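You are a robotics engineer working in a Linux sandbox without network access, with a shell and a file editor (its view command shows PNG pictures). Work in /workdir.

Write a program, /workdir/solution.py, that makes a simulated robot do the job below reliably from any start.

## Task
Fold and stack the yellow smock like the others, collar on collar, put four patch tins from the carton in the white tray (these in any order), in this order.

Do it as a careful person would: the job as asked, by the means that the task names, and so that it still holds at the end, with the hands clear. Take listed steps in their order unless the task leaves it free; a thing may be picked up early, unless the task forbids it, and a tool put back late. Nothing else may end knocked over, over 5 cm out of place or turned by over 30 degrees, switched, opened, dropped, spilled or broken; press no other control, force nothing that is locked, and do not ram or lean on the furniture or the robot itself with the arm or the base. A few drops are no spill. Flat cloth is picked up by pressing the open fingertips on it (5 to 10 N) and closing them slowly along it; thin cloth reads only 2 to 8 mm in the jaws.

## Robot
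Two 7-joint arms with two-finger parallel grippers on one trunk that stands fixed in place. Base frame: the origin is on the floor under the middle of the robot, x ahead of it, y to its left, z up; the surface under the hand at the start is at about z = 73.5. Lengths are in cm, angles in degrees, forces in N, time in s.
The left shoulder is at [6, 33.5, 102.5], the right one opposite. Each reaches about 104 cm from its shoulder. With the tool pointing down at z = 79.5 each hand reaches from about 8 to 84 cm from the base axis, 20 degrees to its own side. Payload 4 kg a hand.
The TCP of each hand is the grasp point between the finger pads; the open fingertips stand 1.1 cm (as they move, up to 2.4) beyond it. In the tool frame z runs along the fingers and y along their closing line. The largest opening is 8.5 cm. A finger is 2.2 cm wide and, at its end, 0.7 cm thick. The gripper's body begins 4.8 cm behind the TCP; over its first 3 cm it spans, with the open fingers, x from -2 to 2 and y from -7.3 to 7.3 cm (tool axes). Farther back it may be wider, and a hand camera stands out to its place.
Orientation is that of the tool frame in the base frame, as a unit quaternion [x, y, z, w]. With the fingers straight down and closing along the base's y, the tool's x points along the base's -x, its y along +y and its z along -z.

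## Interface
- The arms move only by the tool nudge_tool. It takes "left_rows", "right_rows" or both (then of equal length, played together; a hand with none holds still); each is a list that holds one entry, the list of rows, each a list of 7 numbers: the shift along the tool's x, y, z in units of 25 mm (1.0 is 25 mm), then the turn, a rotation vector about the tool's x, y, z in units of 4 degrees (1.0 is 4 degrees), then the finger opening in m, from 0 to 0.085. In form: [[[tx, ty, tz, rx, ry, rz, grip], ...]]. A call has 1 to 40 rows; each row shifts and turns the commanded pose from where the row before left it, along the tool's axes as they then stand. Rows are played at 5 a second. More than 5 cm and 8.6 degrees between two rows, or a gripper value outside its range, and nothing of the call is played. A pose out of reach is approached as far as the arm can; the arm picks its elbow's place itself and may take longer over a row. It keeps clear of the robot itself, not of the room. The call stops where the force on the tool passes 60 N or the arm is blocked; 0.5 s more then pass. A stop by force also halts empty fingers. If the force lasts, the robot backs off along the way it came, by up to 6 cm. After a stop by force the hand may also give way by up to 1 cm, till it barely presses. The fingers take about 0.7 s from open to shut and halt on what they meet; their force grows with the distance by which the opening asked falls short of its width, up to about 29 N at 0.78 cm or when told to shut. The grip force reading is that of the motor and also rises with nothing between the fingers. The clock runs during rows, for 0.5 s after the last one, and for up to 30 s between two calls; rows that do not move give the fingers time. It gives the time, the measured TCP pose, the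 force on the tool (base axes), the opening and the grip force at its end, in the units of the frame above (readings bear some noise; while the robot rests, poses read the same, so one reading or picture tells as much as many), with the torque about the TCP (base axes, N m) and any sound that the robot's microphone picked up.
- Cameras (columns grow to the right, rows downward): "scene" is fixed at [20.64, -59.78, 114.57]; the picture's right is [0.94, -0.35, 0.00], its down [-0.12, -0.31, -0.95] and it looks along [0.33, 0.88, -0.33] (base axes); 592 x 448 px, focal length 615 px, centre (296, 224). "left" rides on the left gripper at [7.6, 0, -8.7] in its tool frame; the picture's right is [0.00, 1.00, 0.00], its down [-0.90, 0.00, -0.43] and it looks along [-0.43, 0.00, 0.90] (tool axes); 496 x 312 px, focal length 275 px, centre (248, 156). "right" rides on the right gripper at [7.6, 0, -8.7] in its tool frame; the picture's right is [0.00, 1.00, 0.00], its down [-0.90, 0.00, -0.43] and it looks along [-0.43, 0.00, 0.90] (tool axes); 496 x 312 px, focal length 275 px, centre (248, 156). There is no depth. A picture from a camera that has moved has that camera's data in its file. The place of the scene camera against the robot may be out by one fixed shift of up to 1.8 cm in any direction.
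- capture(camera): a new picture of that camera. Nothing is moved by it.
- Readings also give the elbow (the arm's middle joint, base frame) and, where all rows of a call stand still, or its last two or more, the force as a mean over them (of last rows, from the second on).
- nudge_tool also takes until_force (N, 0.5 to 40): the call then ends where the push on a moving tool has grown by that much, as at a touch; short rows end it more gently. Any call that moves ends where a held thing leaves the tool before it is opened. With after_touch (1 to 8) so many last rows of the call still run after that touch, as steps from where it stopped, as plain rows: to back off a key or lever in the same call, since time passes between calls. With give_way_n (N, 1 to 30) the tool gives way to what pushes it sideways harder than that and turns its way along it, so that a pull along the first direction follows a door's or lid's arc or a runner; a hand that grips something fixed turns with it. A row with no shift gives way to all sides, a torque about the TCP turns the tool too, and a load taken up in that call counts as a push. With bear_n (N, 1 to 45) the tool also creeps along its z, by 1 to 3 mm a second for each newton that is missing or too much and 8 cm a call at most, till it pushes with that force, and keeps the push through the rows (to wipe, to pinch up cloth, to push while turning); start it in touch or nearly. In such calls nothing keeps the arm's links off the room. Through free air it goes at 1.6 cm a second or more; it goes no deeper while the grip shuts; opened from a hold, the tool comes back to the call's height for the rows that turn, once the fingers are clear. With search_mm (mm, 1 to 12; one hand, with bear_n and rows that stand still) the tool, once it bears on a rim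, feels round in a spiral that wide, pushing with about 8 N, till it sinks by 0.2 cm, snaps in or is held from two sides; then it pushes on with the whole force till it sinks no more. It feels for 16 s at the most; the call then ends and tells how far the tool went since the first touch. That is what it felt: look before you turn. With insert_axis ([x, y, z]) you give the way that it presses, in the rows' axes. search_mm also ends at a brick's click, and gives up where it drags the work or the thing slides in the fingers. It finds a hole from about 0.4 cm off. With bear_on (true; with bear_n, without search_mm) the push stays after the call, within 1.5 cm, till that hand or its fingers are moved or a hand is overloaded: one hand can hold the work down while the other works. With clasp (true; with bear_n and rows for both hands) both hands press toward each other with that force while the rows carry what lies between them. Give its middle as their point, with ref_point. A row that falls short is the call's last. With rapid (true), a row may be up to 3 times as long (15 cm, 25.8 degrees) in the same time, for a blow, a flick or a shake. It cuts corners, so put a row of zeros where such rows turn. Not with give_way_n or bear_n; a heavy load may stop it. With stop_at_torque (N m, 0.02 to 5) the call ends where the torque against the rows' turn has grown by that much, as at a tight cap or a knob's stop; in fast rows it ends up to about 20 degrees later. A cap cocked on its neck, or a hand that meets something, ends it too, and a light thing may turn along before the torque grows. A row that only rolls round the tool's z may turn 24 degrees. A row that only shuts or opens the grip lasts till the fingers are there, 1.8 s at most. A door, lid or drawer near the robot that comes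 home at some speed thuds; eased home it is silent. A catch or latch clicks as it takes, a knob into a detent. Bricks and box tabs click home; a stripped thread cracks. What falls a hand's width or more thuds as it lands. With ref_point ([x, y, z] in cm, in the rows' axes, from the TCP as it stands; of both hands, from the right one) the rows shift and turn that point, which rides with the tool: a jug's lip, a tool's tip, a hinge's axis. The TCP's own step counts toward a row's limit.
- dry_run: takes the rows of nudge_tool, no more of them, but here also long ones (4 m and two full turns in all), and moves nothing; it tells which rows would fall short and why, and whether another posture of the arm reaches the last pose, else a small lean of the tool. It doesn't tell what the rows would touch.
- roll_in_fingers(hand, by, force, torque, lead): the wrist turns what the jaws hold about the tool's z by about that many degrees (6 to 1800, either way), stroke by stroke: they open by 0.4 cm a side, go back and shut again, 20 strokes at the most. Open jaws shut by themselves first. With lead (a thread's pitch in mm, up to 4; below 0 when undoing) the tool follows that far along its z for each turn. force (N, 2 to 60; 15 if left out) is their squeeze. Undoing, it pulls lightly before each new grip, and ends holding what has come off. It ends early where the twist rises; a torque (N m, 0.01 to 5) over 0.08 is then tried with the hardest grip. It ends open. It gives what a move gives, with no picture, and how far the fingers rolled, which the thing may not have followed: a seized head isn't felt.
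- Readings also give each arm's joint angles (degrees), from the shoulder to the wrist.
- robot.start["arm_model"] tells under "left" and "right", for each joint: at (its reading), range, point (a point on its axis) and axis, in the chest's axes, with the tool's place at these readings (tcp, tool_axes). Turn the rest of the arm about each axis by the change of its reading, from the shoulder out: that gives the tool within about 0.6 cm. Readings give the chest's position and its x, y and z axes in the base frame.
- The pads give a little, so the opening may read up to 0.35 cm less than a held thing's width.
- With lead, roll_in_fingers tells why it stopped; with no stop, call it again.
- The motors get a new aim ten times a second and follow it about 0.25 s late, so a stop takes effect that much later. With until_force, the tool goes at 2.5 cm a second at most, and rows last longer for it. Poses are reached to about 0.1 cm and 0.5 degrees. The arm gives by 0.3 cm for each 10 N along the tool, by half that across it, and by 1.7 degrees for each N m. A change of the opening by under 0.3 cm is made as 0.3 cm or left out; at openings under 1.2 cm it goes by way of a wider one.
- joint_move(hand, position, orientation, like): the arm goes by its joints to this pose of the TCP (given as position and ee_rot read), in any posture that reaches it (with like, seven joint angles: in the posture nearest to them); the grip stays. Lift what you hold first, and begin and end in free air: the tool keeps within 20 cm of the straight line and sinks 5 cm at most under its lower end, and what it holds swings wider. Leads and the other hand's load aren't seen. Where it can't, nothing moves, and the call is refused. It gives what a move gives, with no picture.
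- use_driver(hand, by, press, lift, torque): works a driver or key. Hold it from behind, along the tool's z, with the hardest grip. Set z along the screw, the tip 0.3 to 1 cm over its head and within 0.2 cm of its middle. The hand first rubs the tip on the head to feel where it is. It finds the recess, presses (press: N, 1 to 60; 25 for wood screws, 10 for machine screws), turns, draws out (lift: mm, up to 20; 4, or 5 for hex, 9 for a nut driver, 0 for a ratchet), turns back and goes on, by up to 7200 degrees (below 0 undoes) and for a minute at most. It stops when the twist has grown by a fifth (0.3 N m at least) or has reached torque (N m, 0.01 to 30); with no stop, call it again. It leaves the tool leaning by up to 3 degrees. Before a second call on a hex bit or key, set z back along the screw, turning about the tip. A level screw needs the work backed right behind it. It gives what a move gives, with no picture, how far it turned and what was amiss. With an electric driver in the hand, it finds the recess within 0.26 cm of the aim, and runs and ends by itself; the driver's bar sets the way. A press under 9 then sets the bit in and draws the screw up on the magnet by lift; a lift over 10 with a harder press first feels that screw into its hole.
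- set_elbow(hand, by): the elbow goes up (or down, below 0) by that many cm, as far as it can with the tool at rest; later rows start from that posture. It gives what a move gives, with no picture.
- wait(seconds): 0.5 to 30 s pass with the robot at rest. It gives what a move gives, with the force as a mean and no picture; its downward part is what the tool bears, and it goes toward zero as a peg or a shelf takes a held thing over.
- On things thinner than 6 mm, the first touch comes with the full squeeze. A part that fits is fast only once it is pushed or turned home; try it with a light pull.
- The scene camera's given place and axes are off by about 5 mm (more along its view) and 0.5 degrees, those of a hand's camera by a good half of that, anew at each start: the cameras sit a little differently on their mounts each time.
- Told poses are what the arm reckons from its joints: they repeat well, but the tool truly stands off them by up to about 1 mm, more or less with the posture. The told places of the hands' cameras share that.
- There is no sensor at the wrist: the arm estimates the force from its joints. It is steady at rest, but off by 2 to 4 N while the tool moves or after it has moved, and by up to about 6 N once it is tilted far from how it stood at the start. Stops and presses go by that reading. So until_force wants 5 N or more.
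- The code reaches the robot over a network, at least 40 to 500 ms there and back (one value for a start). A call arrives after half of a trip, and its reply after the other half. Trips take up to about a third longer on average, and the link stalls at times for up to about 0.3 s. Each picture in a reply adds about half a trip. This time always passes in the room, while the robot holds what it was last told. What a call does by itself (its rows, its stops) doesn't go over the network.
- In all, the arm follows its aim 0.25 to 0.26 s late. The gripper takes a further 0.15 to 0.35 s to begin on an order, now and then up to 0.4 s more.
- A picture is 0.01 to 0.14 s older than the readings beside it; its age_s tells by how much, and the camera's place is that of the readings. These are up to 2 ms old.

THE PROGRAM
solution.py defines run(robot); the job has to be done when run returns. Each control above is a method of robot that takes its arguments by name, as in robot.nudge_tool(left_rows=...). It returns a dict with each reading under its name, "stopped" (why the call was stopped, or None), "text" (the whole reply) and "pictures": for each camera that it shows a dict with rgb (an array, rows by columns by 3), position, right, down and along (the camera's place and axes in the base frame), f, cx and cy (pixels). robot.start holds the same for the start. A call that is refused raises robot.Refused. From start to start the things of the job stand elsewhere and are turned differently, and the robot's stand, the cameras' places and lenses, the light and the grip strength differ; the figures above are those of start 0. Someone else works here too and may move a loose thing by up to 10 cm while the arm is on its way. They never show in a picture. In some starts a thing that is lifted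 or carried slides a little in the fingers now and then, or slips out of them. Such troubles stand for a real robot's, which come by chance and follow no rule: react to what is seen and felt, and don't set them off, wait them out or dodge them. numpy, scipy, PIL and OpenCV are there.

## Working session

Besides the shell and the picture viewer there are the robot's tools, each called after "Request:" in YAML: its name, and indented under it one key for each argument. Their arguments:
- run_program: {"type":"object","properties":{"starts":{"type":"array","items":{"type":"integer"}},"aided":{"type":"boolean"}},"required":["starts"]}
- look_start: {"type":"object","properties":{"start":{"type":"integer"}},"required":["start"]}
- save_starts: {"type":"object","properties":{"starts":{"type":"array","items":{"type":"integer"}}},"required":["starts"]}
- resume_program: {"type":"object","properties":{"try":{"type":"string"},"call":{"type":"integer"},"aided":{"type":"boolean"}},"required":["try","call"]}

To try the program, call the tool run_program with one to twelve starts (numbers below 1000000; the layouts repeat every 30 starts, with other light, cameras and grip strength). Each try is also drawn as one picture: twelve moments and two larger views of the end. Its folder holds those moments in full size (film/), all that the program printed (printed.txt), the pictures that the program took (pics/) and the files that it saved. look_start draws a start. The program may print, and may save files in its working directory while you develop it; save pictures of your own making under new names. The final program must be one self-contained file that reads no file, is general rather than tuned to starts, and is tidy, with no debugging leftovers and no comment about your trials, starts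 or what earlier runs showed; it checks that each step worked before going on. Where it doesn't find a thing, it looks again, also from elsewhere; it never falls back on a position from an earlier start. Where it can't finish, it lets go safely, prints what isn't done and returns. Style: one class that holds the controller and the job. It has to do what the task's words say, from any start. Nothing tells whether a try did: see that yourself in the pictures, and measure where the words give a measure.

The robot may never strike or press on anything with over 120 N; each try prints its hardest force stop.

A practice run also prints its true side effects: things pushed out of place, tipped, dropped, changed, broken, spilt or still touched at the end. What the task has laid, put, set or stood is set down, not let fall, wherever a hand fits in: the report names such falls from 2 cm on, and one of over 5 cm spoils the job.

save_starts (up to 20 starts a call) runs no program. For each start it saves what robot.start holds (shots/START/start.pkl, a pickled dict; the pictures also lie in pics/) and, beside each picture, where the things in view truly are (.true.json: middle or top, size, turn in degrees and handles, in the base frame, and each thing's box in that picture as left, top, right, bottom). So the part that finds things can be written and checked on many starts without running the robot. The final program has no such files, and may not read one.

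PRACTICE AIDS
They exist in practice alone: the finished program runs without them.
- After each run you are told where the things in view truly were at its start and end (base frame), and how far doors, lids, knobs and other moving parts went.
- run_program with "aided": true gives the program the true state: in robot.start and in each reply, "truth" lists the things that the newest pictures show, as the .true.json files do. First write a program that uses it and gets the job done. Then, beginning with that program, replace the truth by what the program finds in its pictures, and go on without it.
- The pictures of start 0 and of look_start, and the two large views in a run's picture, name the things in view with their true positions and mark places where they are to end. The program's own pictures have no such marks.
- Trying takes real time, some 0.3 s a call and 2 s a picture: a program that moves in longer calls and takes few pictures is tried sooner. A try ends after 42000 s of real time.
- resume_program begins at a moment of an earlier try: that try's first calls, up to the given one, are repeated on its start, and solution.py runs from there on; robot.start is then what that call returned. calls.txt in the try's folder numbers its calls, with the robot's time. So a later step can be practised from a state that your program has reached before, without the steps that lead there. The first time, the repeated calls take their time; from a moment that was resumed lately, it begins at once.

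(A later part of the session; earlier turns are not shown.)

```bash
cd /workdir; for s in 127 110; do echo == $s; n=$(grep -n "NOTE DROP" runs/014_start$s/log.txt | tail -1 | cut -d: -f1); sed -n "$((n+4)),$((n+17))p" runs/014_start$s/log.txt | sed 's/, /,/g; s/ real [0-9]*//' | cut -c1-130; done; echo == 110 later; n=$(grep -n "SHORT 249.2" runs/014_start110/log.txt | cut -d: -f1); sed -n "$((n-6)),$((n+40))p" runs/014_start110/log.txt | sed 's/, /,/g; s/ real [0-9]*//; s/ J\[.*//' | cut -c1-110; echo == 108;  n=$(grep -n "take (180" runs/014_start108/log.txt | head -1| cut -d: -f1); sed -n "$((n)),$((n+27))p" runs/014_start108/log.txt | sed 's/, /,/g; s/ real [0-9]*//' | cut -c1-130
```

```text
== 127
[172.5 +2.6s] l[51.1,-4.9,104.4] F[0.8,-1.0,0.1] o8.51 J[19,42,-57,65,-132,-84,110] 
NOTE see 7 tray [69.7 48.1] n 4 in 2 TRUE []
[180.5 +8.0s] l[67.4,36.1,87.3] F[0.4,-0.5,0.6] o8.51 J[-30,49,-52,88,-121,-49,131] 
[182.5 +2.0s] l[67.4,36.5,80.8] F[1.2,-3.1,-0.5] o7.03 J[-28,54,-46,91,-114,-42,124] 
[184.7 +2.2s] l[67.4,36.2,76.9] F[1.8,-1.7,-0.5] o7.03 J[-26,57,-42,92,-110,-38,120] 
[190.5 +5.8s] l[67.5,36.3,76.9] F[1.3,-0.9,0.1] o5.25 J[-26,57,-42,92,-110,-38,120] 
[191.7 +1.2s] l[67.5,36.3,76.9] F[0.5,-0.8,0.8] o7.03 J[-26,57,-42,92,-110,-38,120] 
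[192.5 +0.8s] l[67.3,36.3,77.3] F[0.7,-1.7,0.2] o7.03 J[-26,57,-43,92,-110,-38,120] 
[198.2 +5.7s] l[67.3,36.3,77.3] F[0.8,-0.9,0.1] o5.25 J[-26,57,-43,92,-110,-38,120] 
[199.2 +1.0s] l[67.4,36.3,81.4] F[0.2,-0.2,-2.2] o5.25 J[-28,54,-47,91,-115,-42,125] 
[201.2 +2.0s] l[73.0,45.4,80.8] F[0.4,0.4,-2.1] o5.25 J[-36,62,-52,76,-119,-48,149] 
[203.8 +2.6s] l[73.2,45.3,77.3] F[0.6,-1.4,-0.3] o5.25 J[-35,65,-50,76,-116,-45,147] 
[205.1 +1.3s] l[73.2,45.3,77.3] F[0.8,-2.0,1.5] o5.97 J[-35,65,-50,76,-116,-45,147] 
[207.1 +2.0s] l[73.1,45.3,84.3] F[1.7,-1.5,-0.9] o8.51 J[-36,60,-55,74,-120,-52,151] 
== 110
[169.3 +2.4s] l[64.2,23.0,104.2] F[1.1,0.0,-0.1] o8.52 J[-1,26,-21,80,19,56,-24] 
[171.2 +1.9s] l[51.8,7.5,104.3] F[0.0,-0.4,0.5] o8.52 J[19,22,-22,83,20,65,-46] 
NOTE see 8 tray [68.9 55.3] n 4 in 1 TRUE []
[180.2 +9.0s] l[68.7,43.6,87.2] F[1.9,-0.6,0.6] o8.52 J[-31,46,-30,80,18,41,17] 
[181.7 +1.5s] l[68.3,43.9,80.8] F[0.2,-0.1,0.4] o6.12 J[-30,50,-26,85,20,31,16] 
[183.9 +2.2s] l[68.4,43.8,78.5] F[1.0,-1.4,3.3] o6.12 J[-29,52,-25,86,21,28,15] 
[184.7 +0.8s] l[68.3,43.9,80.6] F[1.8,-1.2,1.0] o6.12 J[-30,51,-27,84,19,32,16] 
NOTE take (0,1.3) False 6.12
[186.6 +1.9s] l[68.3,43.9,87.8] F[-0.3,0.0,1.1] o8.52 J[-32,45,-30,81,17,41,18] 
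[188.5 +1.9s] l[64.1,55.3,104.2] F[1.0,-1.7,0.9] o8.52 J[-42,33,-29,71,9,59,16] 
[190.9 +2.4s] l[64.1,22.6,104.2] F[-0.2,0.3,-1.2] o8.52 J[-4,27,-26,79,22,57,-27] 
[192.8 +1.9s] l[51.6,7.6,104.3] F[1.5,-0.3,0.7] o8.52 J[16,22,-27,84,22,65,-48] 
NOTE see 6 tray [68.9 55.3] n 4 in 1 TRUE []
[200.4 +7.6s] l[68.6,43.3,87.1] F[0.1,-0.2,0.5] o8.52 J[-33,47,-34,81,22,41,14] 
== 110 later
NOTE see 6 tray [69.  55.2] n 4 in 1 TRUE []
[241.2 +7.8s] l[68.7,43.0,87.1] F[0.1,0.0,0.1] o8.52
[243.0 +1.8s] l[68.5,43.2,80.8] F[0.4,-0.5,0.2] o6.12
[245.7 +2.7s] l[68.7,43.1,77.0] F[2.2,-1.1,1.4] o6.17
[247.7 +2.0s] l[68.7,43.2,77.2] F[0.0,-2.8,2.9] o4.99
[249.2 +1.5s] l[68.6,43.2,80.6] F[0.6,0.5,-0.8] o3.89
NOTE SHORT 249.2 stopped in row 2 (left hand): the held thing left the tool; the commanded pose is now the mea
NOTE take (0,1.3) False 3.89
[250.0 +0.8s] l[68.6,43.3,82.5] F[0.1,0.1,0.6] o4.27
NOTE SHORT 250.0 stopped in row 1 (left hand): the held thing left the tool; the commanded pose is now the mea
[252.0 +2.0s] l[64.0,55.3,104.3] F[1.9,0.1,0.3] o8.52
[254.4 +2.4s] l[64.3,22.6,104.1] F[1.7,0.0,-1.7] o8.52
[256.2 +1.8s] l[51.6,7.5,104.3] F[1.7,-0.4,-0.7] o8.52
NOTE see 6 tray [69.1 55.7] n 4 in 1 TRUE []
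[263.9 +7.7s] l[68.0,44.2,87.0] F[1.3,0.5,0.4] o8.52
[266.0 +2.1s] l[67.7,44.8,80.7] F[1.1,0.3,0.4] o7.01
[268.2 +2.2s] l[67.8,44.7,76.8] F[0.7,0.2,0.9] o7.01
[274.1 +5.9s] l[67.8,44.7,76.9] F[2.3,0.5,1.0] o5.28
[275.3 +1.2s] l[67.8,44.7,76.9] F[1.1,0.0,1.2] o7.01
[276.1 +0.8s] l[67.8,44.7,77.3] F[2.0,-1.3,-0.1] o7.01
[281.9 +5.8s] l[67.8,44.7,77.3] F[-0.4,-0.5,-0.2] o5.28
[283.0 +1.1s] l[67.8,44.8,81.3] F[0.8,-1.0,-2.7] o5.28
[285.6 +2.6s] l[71.8,59.1,80.9] F[1.0,-1.0,-2.1] o5.28
[288.1 +2.5s] l[71.9,59.3,77.3] F[2.1,0.8,0.8] o5.28
[289.6 +1.5s] l[71.9,59.3,77.4] F[1.0,-0.7,1.6] o6.0
[291.6 +2.0s] l[71.8,59.3,84.3] F[0.3,-0.2,1.1] o8.52
[294.1 +2.5s] l[64.2,55.6,104.2] F[0.4,-0.1,-0.3] o8.52
[297.3 +3.2s] l[64.0,23.4,104.3] F[1.6,-0.2,1.6] o8.52
[299.9 +2.6s] l[51.7,7.4,104.1] F[1.3,0.0,-1.1] o8.52
NOTE see 8 tray [74.2 69.9] n 4 in 1 TRUE []
[309.0 +9.1s] l[72.2,58.5,87.0] F[1.2,1.2,1.5] o8.52
[311.6 +2.6s] l[71.8,58.9,80.8] F[2.3,-0.4,0.8] o7.03
[313.8 +2.2s] l[71.9,58.9,76.7] F[-0.5,1.1,-0.5] o7.03
[319.7 +5.9s] l[71.9,58.9,76.8] F[1.4,0.2,0.6] o5.28
[320.9 +1.2s] l[71.9,58.9,76.8] F[2.1,0.4,1.1] o7.01
[321.8 +0.9s] l[71.8,58.8,77.3] F[0.6,1.6,-0.5] o7.01
[327.6 +5.8s] l[71.8,58.8,77.3] F[1.1,0.6,0.0] o5.28
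[328.7 +1.1s] l[71.9,58.8,81.4] F[0.9,0.9,-1.0] o5.28
[331.8 +3.1s] l[79.1,66.0,79.3] F[0.1,-2.8,0.2] o5.33
NOTE SHORT 331.8 stopped in row 7 (left hand): the arm was blocked (hand on something outside); the commanded 
[333.1 +1.3s] l[79.2,65.9,79.2] F[1.3,-1.4,-2.2] o5.33
[335.2 +2.1s] l[79.0,66.3,81.5] F[-1.5,-3.8,0.1] o5.35
NOTE SHORT 335.2 stopped in row 4 (left hand): the arm was blocked (hand on something outside); the commanded 
[341.4 +6.2s] l[61.4,4.8,80.2] F[1.1,0.1,0.3] o5.28
[343.6 +2.2s] l[61.4,4.9,77.9] F[1.3,-0.9,1.7] o5.33
[344.9 +1.3s] l[61.4,4.8,77.9] F[1.1,0.9,1.3] o6.07
[346.5 +1.6s] l[59.9,5.7,82.6] F[0.6,-0.9,0.9] o6.07
== 108
NOTE take (180,1.3) True 5.0
[42.2 +6.8s] l[52.3,-13.3,80.2] F[-2.3,2.2,-2.8] o4.92 J[102,79,60,105,-35,-10,-47] 
[45.0 +2.8s] l[52.1,-13.1,77.4] F[-4.2,2.4,1.3] o4.92 J[102,82,59,104,-37,-11,-48] 
[46.6 +1.6s] l[52.1,-13.2,77.3] F[-2.7,1.9,-1.4] o5.6 J[102,82,59,104,-37,-10,-48] 
[50.3 +3.7s] l[47.6,-12.4,79.4] F[-2.6,2.2,-1.7] o5.6 J[97,67,39,109,-68,-29,-6] 
[53.1 +2.8s] l[47.6,-12.4,86.4] F[-2.1,3.0,-1.5] o8.52 J[94,55,34,111,-74,-33,10] 
[57.2 +4.1s] l[49.2,-12.8,104.2] F[-1.9,0.9,-2.3] o8.52 J[42,42,-24,51,-152,-83,119] 
[60.6 +3.4s] l[64.0,25.0,104.3] F[-2.0,0.8,-1.6] o8.52 J[-15,29,-40,80,-151,-58,150] 
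[63.1 +2.5s] l[64.0,50.0,104.3] F[-1.5,1.5,-2.5] o8.52 J[-54,42,-68,75,-138,-65,169] 
[72.5 +9.4s] l[59.1,58.0,108.2] F[-1.1,1.8,-1.3] o8.52 J[-67,46,-84,72,-131,-76,174] 
[75.6 +3.1s] l[65.0,20.0,108.2] F[-1.6,2.7,-2.3] o8.52 J[-18,40,-70,70,-127,-78,135] 
NOTE see 22 tray [68.1 42.9] [ 54. -13.] t90/2.3 w41.4 n 4 in 0 TRUE [([53.8,-13.2,76.2],90)]
[86.8 +11.2s] l[57.0,-3.8,93.0] F[-1.7,-0.6,-1.5] o8.52 J[11,77,-105,62,-90,-104,175] 
NOTE SHORT 86.8 None left hand out of reach,approached as far as the arm can: row 10 (row 10: joint 7 at its end (1 is at the shou
jump left 10.4 [44.0,58.5,0.6,43.6,-0.5,77.8,52.4] None
[98.8 +1.6s] l[53.9,-13.2,83.0] F[-2.0,0.2,-0.5] o6.12 J[44,61,0,46,0,73,52] 
[101.2 +2.4s] l[54.0,-13.3,79.0] F[-2.1,1.4,-0.1] o6.12 J[44,63,0,49,0,68,52] 
[103.8 +2.6s] l[54.0,-13.3,79.0] F[-2.6,0.9,0.3] o2.6 J[44,63,0,49,0,68,52] 
[105.0 +1.2s] l[53.9,-13.2,82.9] F[-1.6,-0.1,-4.6] o2.6 J[44,60,0,47,0,72,52] 
NOTE take (90,2.3) True 2.6
[109.2 +4.2s] l[52.8,-13.4,82.3] F[-3.3,2.1,-0.3] o2.6 J[84,55,40,98,30,7,5] 
[112.6 +3.4s] l[52.6,-13.4,78.4] F[-2.4,1.9,-1.6] o2.6 J[85,61,43,98,28,3,2] 
[114.2 +1.6s] l[52.6,-13.3,78.2] F[-2.4,2.8,-1.5] o3.28 J[85,60,42,98,28,3,3] 
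[116.1 +1.9s] l[49.2,-12.7,81.8] F[-2.9,2.7,-2.2] o3.28 J[90,55,44,103,28,5,3] 
[119.0 +2.9s] l[49.1,-12.7,88.8] F[-3.1,2.1,-2.3] o8.52 J[88,45,40,101,30,15,8] 
[122.5 +3.5s] l[64.1,24.8,104.4] F[-2.3,0.0,-2.2] o8.52 J[32,25,34,82,-16,55,4] 
[125.1 +2.6s] l[64.2,50.3,104.2] F[-2.8,1.0,-2.4] o8.52 J[-2,28,31,77,-28,60,38] 
[130.5 +5.4s] l[59.1,57.8,108.4] F[-2.2,-0.7,-3.2] o8.52 J[-12,25,31,74,-29,68,46] 
```

```bash
cd /workdir; grep -n "SHORT\|thud" runs/014_start109/log.txt | cut -c1-140 | tail -8; tail -32 runs/014_start109/log.txt | sed 's/, /,/g; s/ real [0-9]*//; s/ J\[.*\]//' | cut -c1-120; grep -c thud runs/014_*/log.txt
```

```text
90:NOTE SHORT 246.0 None left hand out of reach, approached as far as the arm can: row 10 (row 10: joint 7 at its end (1 is at the shoulder)
122:NOTE SHORT 325.4 None left hand out of reach, approached as far as the arm can: row 10 (row 10: joint 7 at its end (1 is at the shoulder
154:NOTE SHORT 406.1 None left hand out of reach, approached as far as the arm can: row 10 (row 10: joint 6, 7 at its end (1 is at the shoul
186:NOTE SHORT 488.8 None left hand out of reach, approached as far as the arm can: row 9 (row 9: joint 7 at its end (1 is at the shoulder);
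218:NOTE SHORT 571.5 None left hand out of reach, approached as far as the arm can: row 10 (row 10: joint 7 at its end (1 is at the shoulder
250:NOTE SHORT 651.5 None left hand out of reach, approached as far as the arm can: row 10 (row 10: joint 6, 7 at its end (1 is at the shoul
282:NOTE SHORT 734.1 None left hand out of reach, approached as far as the arm can: row 10 (row 10: joint 6, 7 at its end (1 is at the shoul
288:NOTE SHORT 750.2 stopped in row 2 (left hand): the held thing left the tool; the commanded pose is now the measured one
[682.3 +2.1s] l[47.7,0.7,88.9] F[0.9,-0.6,-3.4] o8.53 
[686.0 +3.7s] l[52.5,-0.9,104.2] F[1.6,1.5,-0.9] o8.53 
[687.7 +1.7s] l[63.2,17.2,104.3] F[1.3,1.9,0.5] o8.53 
[689.7 +2.0s] l[63.9,47.8,104.3] F[0.6,0.3,-0.4] o8.53 
NOTE see 7 tray [70.7 47.9] [52. -2.] t180/1.3 w31.2 n 4 in 0 TRUE [([52.1,-1.7,75.2],180)]
[699.4 +9.7s] l[52.4,-2.4,86.9] F[0.2,-0.9,-2.0] o8.53 
[700.3 +0.9s] l[52.2,-2.6,80.8] F[-0.7,1.1,-1.5] o7.05 
[702.5 +2.2s] l[52.2,-2.6,76.9] F[2.0,-1.5,-0.1] o7.05 
[704.6 +2.1s] l[52.2,-2.6,76.9] F[1.6,-1.8,0.5] o4.95 
[705.5 +0.9s] l[52.2,-2.6,80.8] F[-0.6,-0.3,-2.6] o4.95 
NOTE take (180,1.3) True 4.95
[709.9 +4.4s] l[50.9,0.3,80.3] F[2.8,1.8,-3.6] o4.95 
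[712.6 +2.7s] l[50.7,0.3,77.0] F[3.0,2.4,-1.6] o4.95 
[714.2 +1.6s] l[50.7,0.3,77.0] F[2.9,2.2,-2.8] o5.65 
[716.5 +2.3s] l[46.2,1.1,79.1] F[1.9,0.2,-3.0] o5.65 
[718.4 +1.9s] l[46.1,1.0,86.1] F[3.8,1.7,-3.4] o8.53 
[720.9 +2.5s] l[51.0,-2.0,104.2] F[1.6,1.1,-1.1] o8.53 
[722.8 +1.9s] l[63.1,17.4,104.2] F[1.9,0.1,-1.8] o8.53 
[724.9 +2.1s] l[64.1,47.8,104.2] F[1.6,1.1,-1.5] o8.53 
NOTE see 6 tray [70.7 47.9] [53. -1.] t90/2.3 w30.8 n 4 in 0 TRUE [([52.2,-0.1,76.2],90)]
[734.1 +9.2s] l[56.8,14.4,92.0] F[0.0,1.0,0.5] o8.53 
NOTE SHORT 734.1 None left hand out of reach,approached as far as the arm can: row 10 (row 10: joint 6,7 at its end (1 i
jump left 9.9 [36.0,45.3,1.3,71.4,-1.0,63.3,65.0] None
[745.2 +1.2s] l[53.3,-0.5,83.0] F[-0.5,0.5,-1.7] o6.12 
[747.4 +2.2s] l[53.3,-0.6,79.0] F[0.9,1.4,-0.9] o6.12 
[749.0 +1.6s] l[53.3,-0.6,79.0] F[0.7,1.4,-0.8] o2.6 
[750.2 +1.2s] l[53.3,-0.6,83.0] F[0.0,0.7,-2.0] o1.73 
NOTE SHORT 750.2 stopped in row 2 (left hand): the held thing left the tool; the commanded pose is now the measured one
NOTE take (90,2.3) False 1.73
[752.4 +2.2s] l[53.3,-0.6,90.0] F[1.0,1.5,-0.8] o8.53 
[753.6 +1.2s] l[53.3,-0.6,100.1] F[-0.3,1.6,-2.8] o8.53 
[754.4 +0.8s] r[38.0,-48.0,105.0] F[1.6,-0.4,1.5] o8.53 
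runs/014_start102/log.txt:0
runs/014_start105/log.txt:0
runs/014_start108/log.txt:0
runs/014_start109/log.txt:0
runs/014_start110/log.txt:0
runs/014_start114/log.txt:0
runs/014_start120/log.txt:0
runs/014_start122/log.txt:0
runs/014_start123/log.txt:0
runs/014_start127/log.txt:0
```

```bash
cd /workdir; wc -l dev/main.py; sed -n 1,330p dev/main.py
```

```text
875 dev/main.py
"""Fold the smock, stack it on its pile, then move four tins from the carton to the tray."""
import math
from collections import namedtuple

import cv2
import numpy as np
from scipy import ndimage
from scipy.optimize import least_squares, minimize
from scipy.spatial import cKDTree
from scipy.spatial.transform import Rotation as Rot

HANDS = ("left", "right")
SIDE = {"left": 1, "right": -1}
TABLE = 73.5
WIDE = 8.5
WRIST = 31.0
FLOOR = TABLE + 0.4
TINS, TIN_RADIUS, TIN_HEIGHT = 4, 2.5, 2.6
TRAY_INSIDE, TRAY_TOP = np.array([8.1, 7.1]), TABLE + 3
CARRY = 4.0

# The table is mapped from above on a grid of CELL cm.
CELL = 0.25
GRID = np.dstack(np.meshgrid(np.arange(12, 100, CELL), np.arange(-65, 85, CELL), indexing="ij"))

# How a tin can lie: the lid's tilt, the height of the tin's middle, how many headings to look for and how far
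# to trust a match; then, for taking it, the fingertips' height, the hand's lean and the width between the jaws.
Lie = namedtuple("Lie", "tilt middle headings trust tips lean width")
FLAT = Lie(0, 1.3, 1, 1.0, 0.6, 20, 2 * TIN_RADIUS)
STACKED = Lie(0, 3.9, 1, 0.9, 3.2, 20, 2 * TIN_RADIUS)
LEANING = Lie(45, 2.6, 10, 0.83, 1.3, 0, 2 * TIN_RADIUS)
EDGEWISE = Lie(90, 2.3, 18, 1.0, 3.0, 0, TIN_HEIGHT)
UPTURNED = Lie(180, 1.3, 1, 1.0, 0.6, -25, 2 * TIN_RADIUS)
Tin = namedtuple("Tin", "xy lie toward")

# Rings of points on a tin: radius, height over its middle, whether they face along its axis, and the area that
# each point stands for, which is negative where the lid's colour must not show.
CIRCLE = np.array([[math.cos(angle), math.sin(angle), 0] for angle in np.radians(range(0, 360, 12))])
RINGS = [(1.0, 1.3, 1, 0.22), (1.8, 1.3, 1, 0.2), (2.3, 1.3, 1, 0.25), (3.1, 1.0, 1, -0.15),
         (2.5, 1.05, 0, 0.22), (2.5, 0.65, 0, 0.22), (2.5, -0.2, 0, -0.15)]
POINTS = np.vstack([CIRCLE * radius + [0, 0, height] for radius, height, _, _ in RINGS])
NORMALS = np.vstack([CIRCLE * (1 - axial) + [0, 0, axial] for _, _, axial, _ in RINGS])
AREAS = np.repeat([area for *_, area in RINGS], len(CIRCLE))


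class Failure(Exception):
    """A step could not be done."""


def unit(angle):
    return np.array([math.cos(math.radians(angle)), math.sin(math.radians(angle))])


def heading(vector):
    return math.degrees(math.atan2(vector[1], vector[0]))


def wrap(angle):
    return (angle + 180) % 360 - 180


def lean(angle, toward):
    """The rotation that swings downward fingertips by an angle toward a heading."""
    return Rot.from_rotvec(np.r_[unit(toward - 90), 0] * math.radians(angle))


def tool(yaw, angle=0.0, toward=0.0):
    """Fingers down, closing across the heading yaw, and leaning if asked."""
    return lean(angle, toward) * Rot.from_euler("z", yaw, degrees=True) * Rot.from_quat([0, 1, 0, 0])


def tip_length(opening):
    """How far the fingertips stand beyond the TCP."""
    return math.sqrt(32.66 - (opening / 2 - 0.55) ** 2) - 3.29


def tips_at(xy, z, rot, opening=0.6):
    """TCP position that has the fingertips over xy with their lowest corner at z."""
    axes = rot.as_matrix()
    corner = abs(axes[2, 0]) * 1.1 + abs(axes[2, 1]) * (opening / 2 + 0.7)
    return np.array([xy[0], xy[1], z + corner]) - axes[:, 2] * tip_length(opening)


class Frame:
    """A place and heading on the table: u runs along the heading, v to its left."""

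    def __init__(self, origin, angle):
        self.origin, self.angle = np.array(origin, float), float(angle)
        self.axes = np.array([unit(angle), unit(angle + 90)])

    def world(self, uv):
        return self.origin + np.asarray(uv) @ self.axes

    def local(self, xy):
        return (np.asarray(xy) - self.origin) @ self.axes.T


class Job:
    def __init__(self, robot):
        self.robot = robot
        self.state = robot.start
        self.model = robot.start["arm_model"]
        self.chest = np.array(robot.start["chest position"])
        self.grip = {hand: WIDE for hand in HANDS}
        self.pile = None

    # ---------------------------------------------------------------- arms

    def position(self, hand):
        return np.array(self.state[hand + "_position"])

    def rotation(self, hand):
        return Rot.from_quat(self.state[hand + "_ee_rot"])

    def tips(self, hand):
        """Where the shut fingertips would be, as pose() takes them."""
        return self.position(hand) - tips_at([0, 0], 0, self.rotation(hand))

    def forward(self, hand, joints):
        """TCP, tool axes, and a point and the axis of each joint, at these joint angles."""
        model = self.model[hand]
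        turn, shift, points, axes = np.eye(3), self.chest.copy(), [], []
        steps = Rot.from_rotvec(np.array(model["axis"]) * np.radians(joints - model["at"])[:, None]).as_matrix()
        for point, axis, step in zip(np.array(model["point"]), np.array(model["axis"]), steps):
            points.append(turn @ point + shift)
            axes.append(turn @ axis)
            shift, turn = shift + turn @ (point - step @ point), turn @ step
        return turn @ model["tcp"] + shift, turn @ np.array(model["tool_axes"]).T, np.array(points), np.array(axes)

    def posture(self, hand, position, rot, swing=0.0):
        """Joint angles for a pose, the elbow up and swung outward by swing."""
        low, high = np.array(self.model[hand]["range"]).T + [[3], [-3]]
        bearing = heading(position[:2] - self.model[hand]["point"][1][:2])
        roll = wrap(SIDE[hand] * (bearing - heading(rot.apply([1, 0, 0]))))
        joints = np.array([-SIDE[hand] * bearing - swing, 35, -1.5 * swing, 80, 0, 60, np.clip(roll, -165, 165)])
        ease = np.array([0.05, 1, 1, 1, 1, 1, 1])
        for _ in range(80):
            tcp, axes, points, spins = self.forward(hand, joints)
            miss = np.r_[position - tcp, 30 * (rot * Rot.from_matrix(axes).inv()).as_rotvec()]
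            if np.abs(miss).max() < 0.03:
                break
            slope = np.vstack([np.cross(spins, tcp - points).T, 30 * spins.T]) * ease
            change = ease * np.degrees(slope.T @ np.linalg.solve(slope @ slope.T + 4 * np.eye(6), miss))
            joints = np.clip(joints + change * min(1, 15 / np.abs(change).max()), low, high)
        return joints

    def pose(self, hand, tips, rot, toward=None):
        """The pose that has the shut fingertips at a place, leaning further only as the arm's reach needs."""
        shoulder = self.chest + self.model[hand]["point"][1]
        toward = heading(tips - shoulder) if toward is None else toward
        for angle in sorted(range(-55, 56), key=abs):
            leaning = lean(angle, toward) * rot
            position = tips_at(tips, tips[2], leaning)
            if 29 <= np.linalg.norm(position - leaning.apply([0, 0, WRIST]) - shoulder) <= 71:
                return position, leaning
        raise Failure("a place is out of the %s hand's reach" % hand)

    def jump(self, hand, position, rot, swing=0.0):
        """Go to a pose by the joints, which also settles the arm's posture."""
        position = np.array(position, float)
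        for tried in (swing, swing + 20, swing - 20):
            try:
                self.state = self.robot.joint_move(hand=hand, position=position.tolist(), orientation=rot.as_quat().tolist(),
                                                   like=self.posture(hand, position, rot, tried).tolist())
            except self.robot.Refused:
                continue
            if np.linalg.norm(self.position(hand) - position) < 1.5:
                return
        if not self.move({hand: [(position, rot)]}):
            raise Failure("the %s hand cannot get to its place" % hand)

    def go(self, hand, position, rot):
        """Go through free air to a pose: straight where the wrist need not turn far, else by the joints."""
        if (rot * self.rotation(hand).inv()).magnitude() > 2 or not self.move({hand: [(position, rot)]}):
            self.jump(hand, position, rot)

    def rise(self, by):
        """Lift both hands, then open them wide."""
        self.move({hand: [self.pose(hand, self.tips(hand) + [0, 0, by], self.rotation(hand)), (None, None, WIDE)]
                   for hand in HANDS})

    def rows(self, ways, step, turn):
        """Rows that take the hands together through waypoints (position, rotation, opening; None keeps)."""
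        now = {hand: (self.position(hand), self.rotation(hand), self.grip[hand]) for hand in ways}
        rows = {hand: [] for hand in ways}
        for goals in zip(*ways.values()):
            legs, count = {}, 1
            for hand, goal in zip(ways, goals):
                (p0, r0, _), goal = now[hand], tuple(goal) + (None,) * (3 - len(goal))
                now[hand] = p1, r1, opening = tuple(old if new is None else new for old, new in zip(now[hand], goal))
                legs[hand] = shift, spin, _, _ = np.subtract(p1, p0), (r0.inv() * r1).as_rotvec(), r0, opening
                count = max(count, math.ceil(np.linalg.norm(shift) / step - 0.01),
                            math.ceil(math.degrees(np.linalg.norm(spin)) / turn))
            for hand, (shift, spin, r0, opening) in legs.items():
                for i in range(count):
                    along = (r0 * Rot.from_rotvec(spin * i / count)).inv().apply(shift / count)
                    rows[hand].append(np.r_[along / 2.5, np.degrees(spin) / count / 4, opening / 100].tolist())
        return rows

    def move(self, ways, step=4.5, turn=8.0, **options):
        """Play waypoints; tells whether the hands got to the last one."""
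        rows = self.rows(ways, step, turn)
        for first in range(0, len(next(iter(rows.values()))), 40):
            part = {hand + "_rows": [rows[hand][first:first + 40]] for hand in rows}
            self.state = self.robot.nudge_tool(**part, **options)
            for hand in rows:
                self.grip[hand] = round(part[hand + "_rows"][0][-1][6] * 100, 3)
            if self.state["stopped"] or "out of reach" in self.state["text"]:
                return False
        return True

    # ---------------------------------------------------------------- seeing

    def picture(self, camera):
        return self.robot.capture(camera=camera)["pictures"][camera]

    @staticmethod
    def balanced(picture):
        """The picture's colours with the grey table made neutral."""
        rgb = cv2.GaussianBlur(picture["rgb"].astype(np.float32), (0, 0), 0.7) + 3
        plain = (rgb.min(2) > 0.7 * rgb.max(2)) & (rgb.max(2) > 55)
        if plain.mean() < 0.02:
            return rgb
        return rgb / np.median((rgb / rgb.mean(2, keepdims=True))[plain], axis=0)

    @staticmethod
    def unhidden(picture):
        """The part of a hand camera's picture that the open fingers leave free."""
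        free = np.ones(picture["rgb"].shape[:2], np.float32)
        finger = np.array([[-0.325, 0.15], [-0.43, 0.15], [-0.58, 0.24], [-0.75, 0.42], [-1, 0.48], [-1, 0.7],
                           [-0.43, 0.7], [-0.325, 0.33]])
        for side in (1, -1):
            corners = finger * [side, 1] * picture["f"] + [picture["cx"], picture["cy"]]
            cv2.fillPoly(free, [corners.round().astype(np.int32)], 0)
        return free

    @staticmethod
    def pixels(picture, points):
        """Columns and rows at which a picture shows these points."""
        rays = points - picture["position"]
        depth = np.maximum(rays @ picture["along"], 1e-3)
        return [(picture[middle] - 0.5 + picture["f"] * (rays @ picture[axis]) / depth).astype(np.float32)
                for middle, axis in (("cx", "right"), ("cy", "down"))]

    def top_view(self, pictures, z):
        """Colours of the plane at height z on the grid, each cell from the picture that sees it most steeply."""
        colours, best = np.ones(GRID.shape[:2] + (3,), np.float32), np.zeros(GRID.shape[:2])
        plane = np.insert(GRID, 2, z, axis=2)
        for picture in pictures:
            cols, rows = self.pixels(picture, plane)
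            seen = cv2.remap(self.unhidden(picture), cols, rows, cv2.INTER_LINEAR) > 0.99
            steep = seen * (picture["position"][2] - z) / np.linalg.norm(plane - picture["position"], axis=2)
            better = steep > best
            colours[better] = cv2.remap(self.balanced(picture), cols, rows, cv2.INTER_LINEAR)[better]
            best = np.maximum(best, steep)
        return colours, best > 0

    @staticmethod
    def yellow(colours):
        red, green, blue = np.moveaxis(colours, -1, 0)
        return (green - blue > 0.25 * red) & (green - blue > 0.55 * (red - blue)) & (red > 0.9 * green)

    def cloths(self, pictures, z):
        """Masks of the yellow cloths that are wholly in sight on the plane at z, largest first."""
        colours, seen = self.top_view(pictures, z)
        mask = ndimage.binary_fill_holes(ndimage.binary_closing(self.yellow(colours), iterations=2))
        labels, count = ndimage.label(ndimage.binary_opening(mask, iterations=2))
        parts = [part for part in (labels == i for i in range(1, count + 1)) if part.sum() * CELL ** 2 > 150]
        whole = [part for part in parts if seen[ndimage.binary_dilation(part, iterations=2) & ~part].mean() > 0.96]
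        return sorted(whole, key=np.sum, reverse=True)

    @staticmethod
    def outline(mask):
        contours, _ = cv2.findContours(mask.astype(np.uint8), cv2.RETR_EXTERNAL, cv2.CHAIN_APPROX_NONE)
        cols, rows = max(contours, key=len)[:, 0].T
        return ndimage.gaussian_filter1d(GRID[rows, cols], 1.5, axis=0, mode="wrap")

    def mirror_frame(self, mask, angles):
        """The cloth's axis of symmetry, sought among these headings."""
        edge, middle = self.outline(mask), GRID[mask].mean(0)
        tree = cKDTree(edge)

        def frame(fit):
            return Frame(middle + unit(fit[0] + 90) * fit[1], fit[0])

        def gaps(fit):
            return tree.query(frame(fit).world(frame(fit).local(edge[::2]) * [1, -1]))[0]

        first = min(angles, key=lambda angle: gaps([angle, 0]).mean())
        return frame(least_squares(gaps, [first, 0], loss="soft_l1", f_scale=0.4, diff_step=None, x_scale=[2, 1]).x)

    @staticmethod
    def span(points, axis, low, high):
        """Typical least and greatest coordinate along axis, over a band of the other coordinate."""
        bands = [points[np.abs(points[:, 1 - axis] - at) < 0.3, axis] for at in np.linspace(low, high, 12)]
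        bands = [band for band in bands if len(band)]
        if not bands:
            raise Failure("the cloth is not where it should be")
        return np.median([band.min() for band in bands]), np.median([band.max() for band in bands])

    def logo(self, picture, near, z):
        """Direction in which the camera sees the middle of the dark oval nearest to a place, or None."""
        rgb = self.balanced(picture)
        cloth = self.yellow(rgb)
        inside = ndimage.binary_fill_holes(ndimage.binary_closing(cloth, iterations=3))
        red = rgb[..., 0]
        ink = inside & (red < 0.75 * cv2.medianBlur(np.clip(red, 0, 255).astype(np.uint8), 21))
        ovals = ndimage.binary_opening(ndimage.binary_fill_holes(ndimage.binary_dilation(ink)), iterations=6)
        labels, count = ndimage.label(ovals)
        found = []
        for i in range(1, count + 1):
            rays = self.rays(picture, *np.nonzero(labels == i))
            spots = picture["position"][:2] + rays[:, :2] * (z - picture["position"][2]) / rays[:, 2:]
            area = cv2.contourArea(cv2.convexHull(spots.astype(np.float32)))
            if 30 < area < 140:
                found.append(cv2.fitEllipse(cv2.convexHull(spots.astype(np.float32)))[0])
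        found = [spot for spot in found if np.linalg.norm(np.subtract(spot, near)) < 12]
        return np.r_[found[0], z] - picture["position"] if len(found) == 1 else None

    @staticmethod
    def rays(picture, rows, cols):
        return (picture["along"] + np.outer(cols + 0.5 - picture["cx"], picture["right"]) / picture["f"]
                + np.outer(rows + 0.5 - picture["cy"], picture["down"]) / picture["f"])

    def teal(self, picture):
        """1 where a picture shows a tin's teal lid, -1 where it shows something else, 0 behind the fingers."""
        red, green, blue = np.moveaxis(self.balanced(picture), -1, 0)
        teal = np.clip((green / red - 1.03) / 0.12, 0, 1) * (green > 0.85 * blue) * (picture["rgb"].max(2) < 215)
        teal[ndimage.binary_erosion(ndimage.binary_fill_holes(teal > 0.3))] = 1
        return (2 * teal - 1) * self.unhidden(picture)
```

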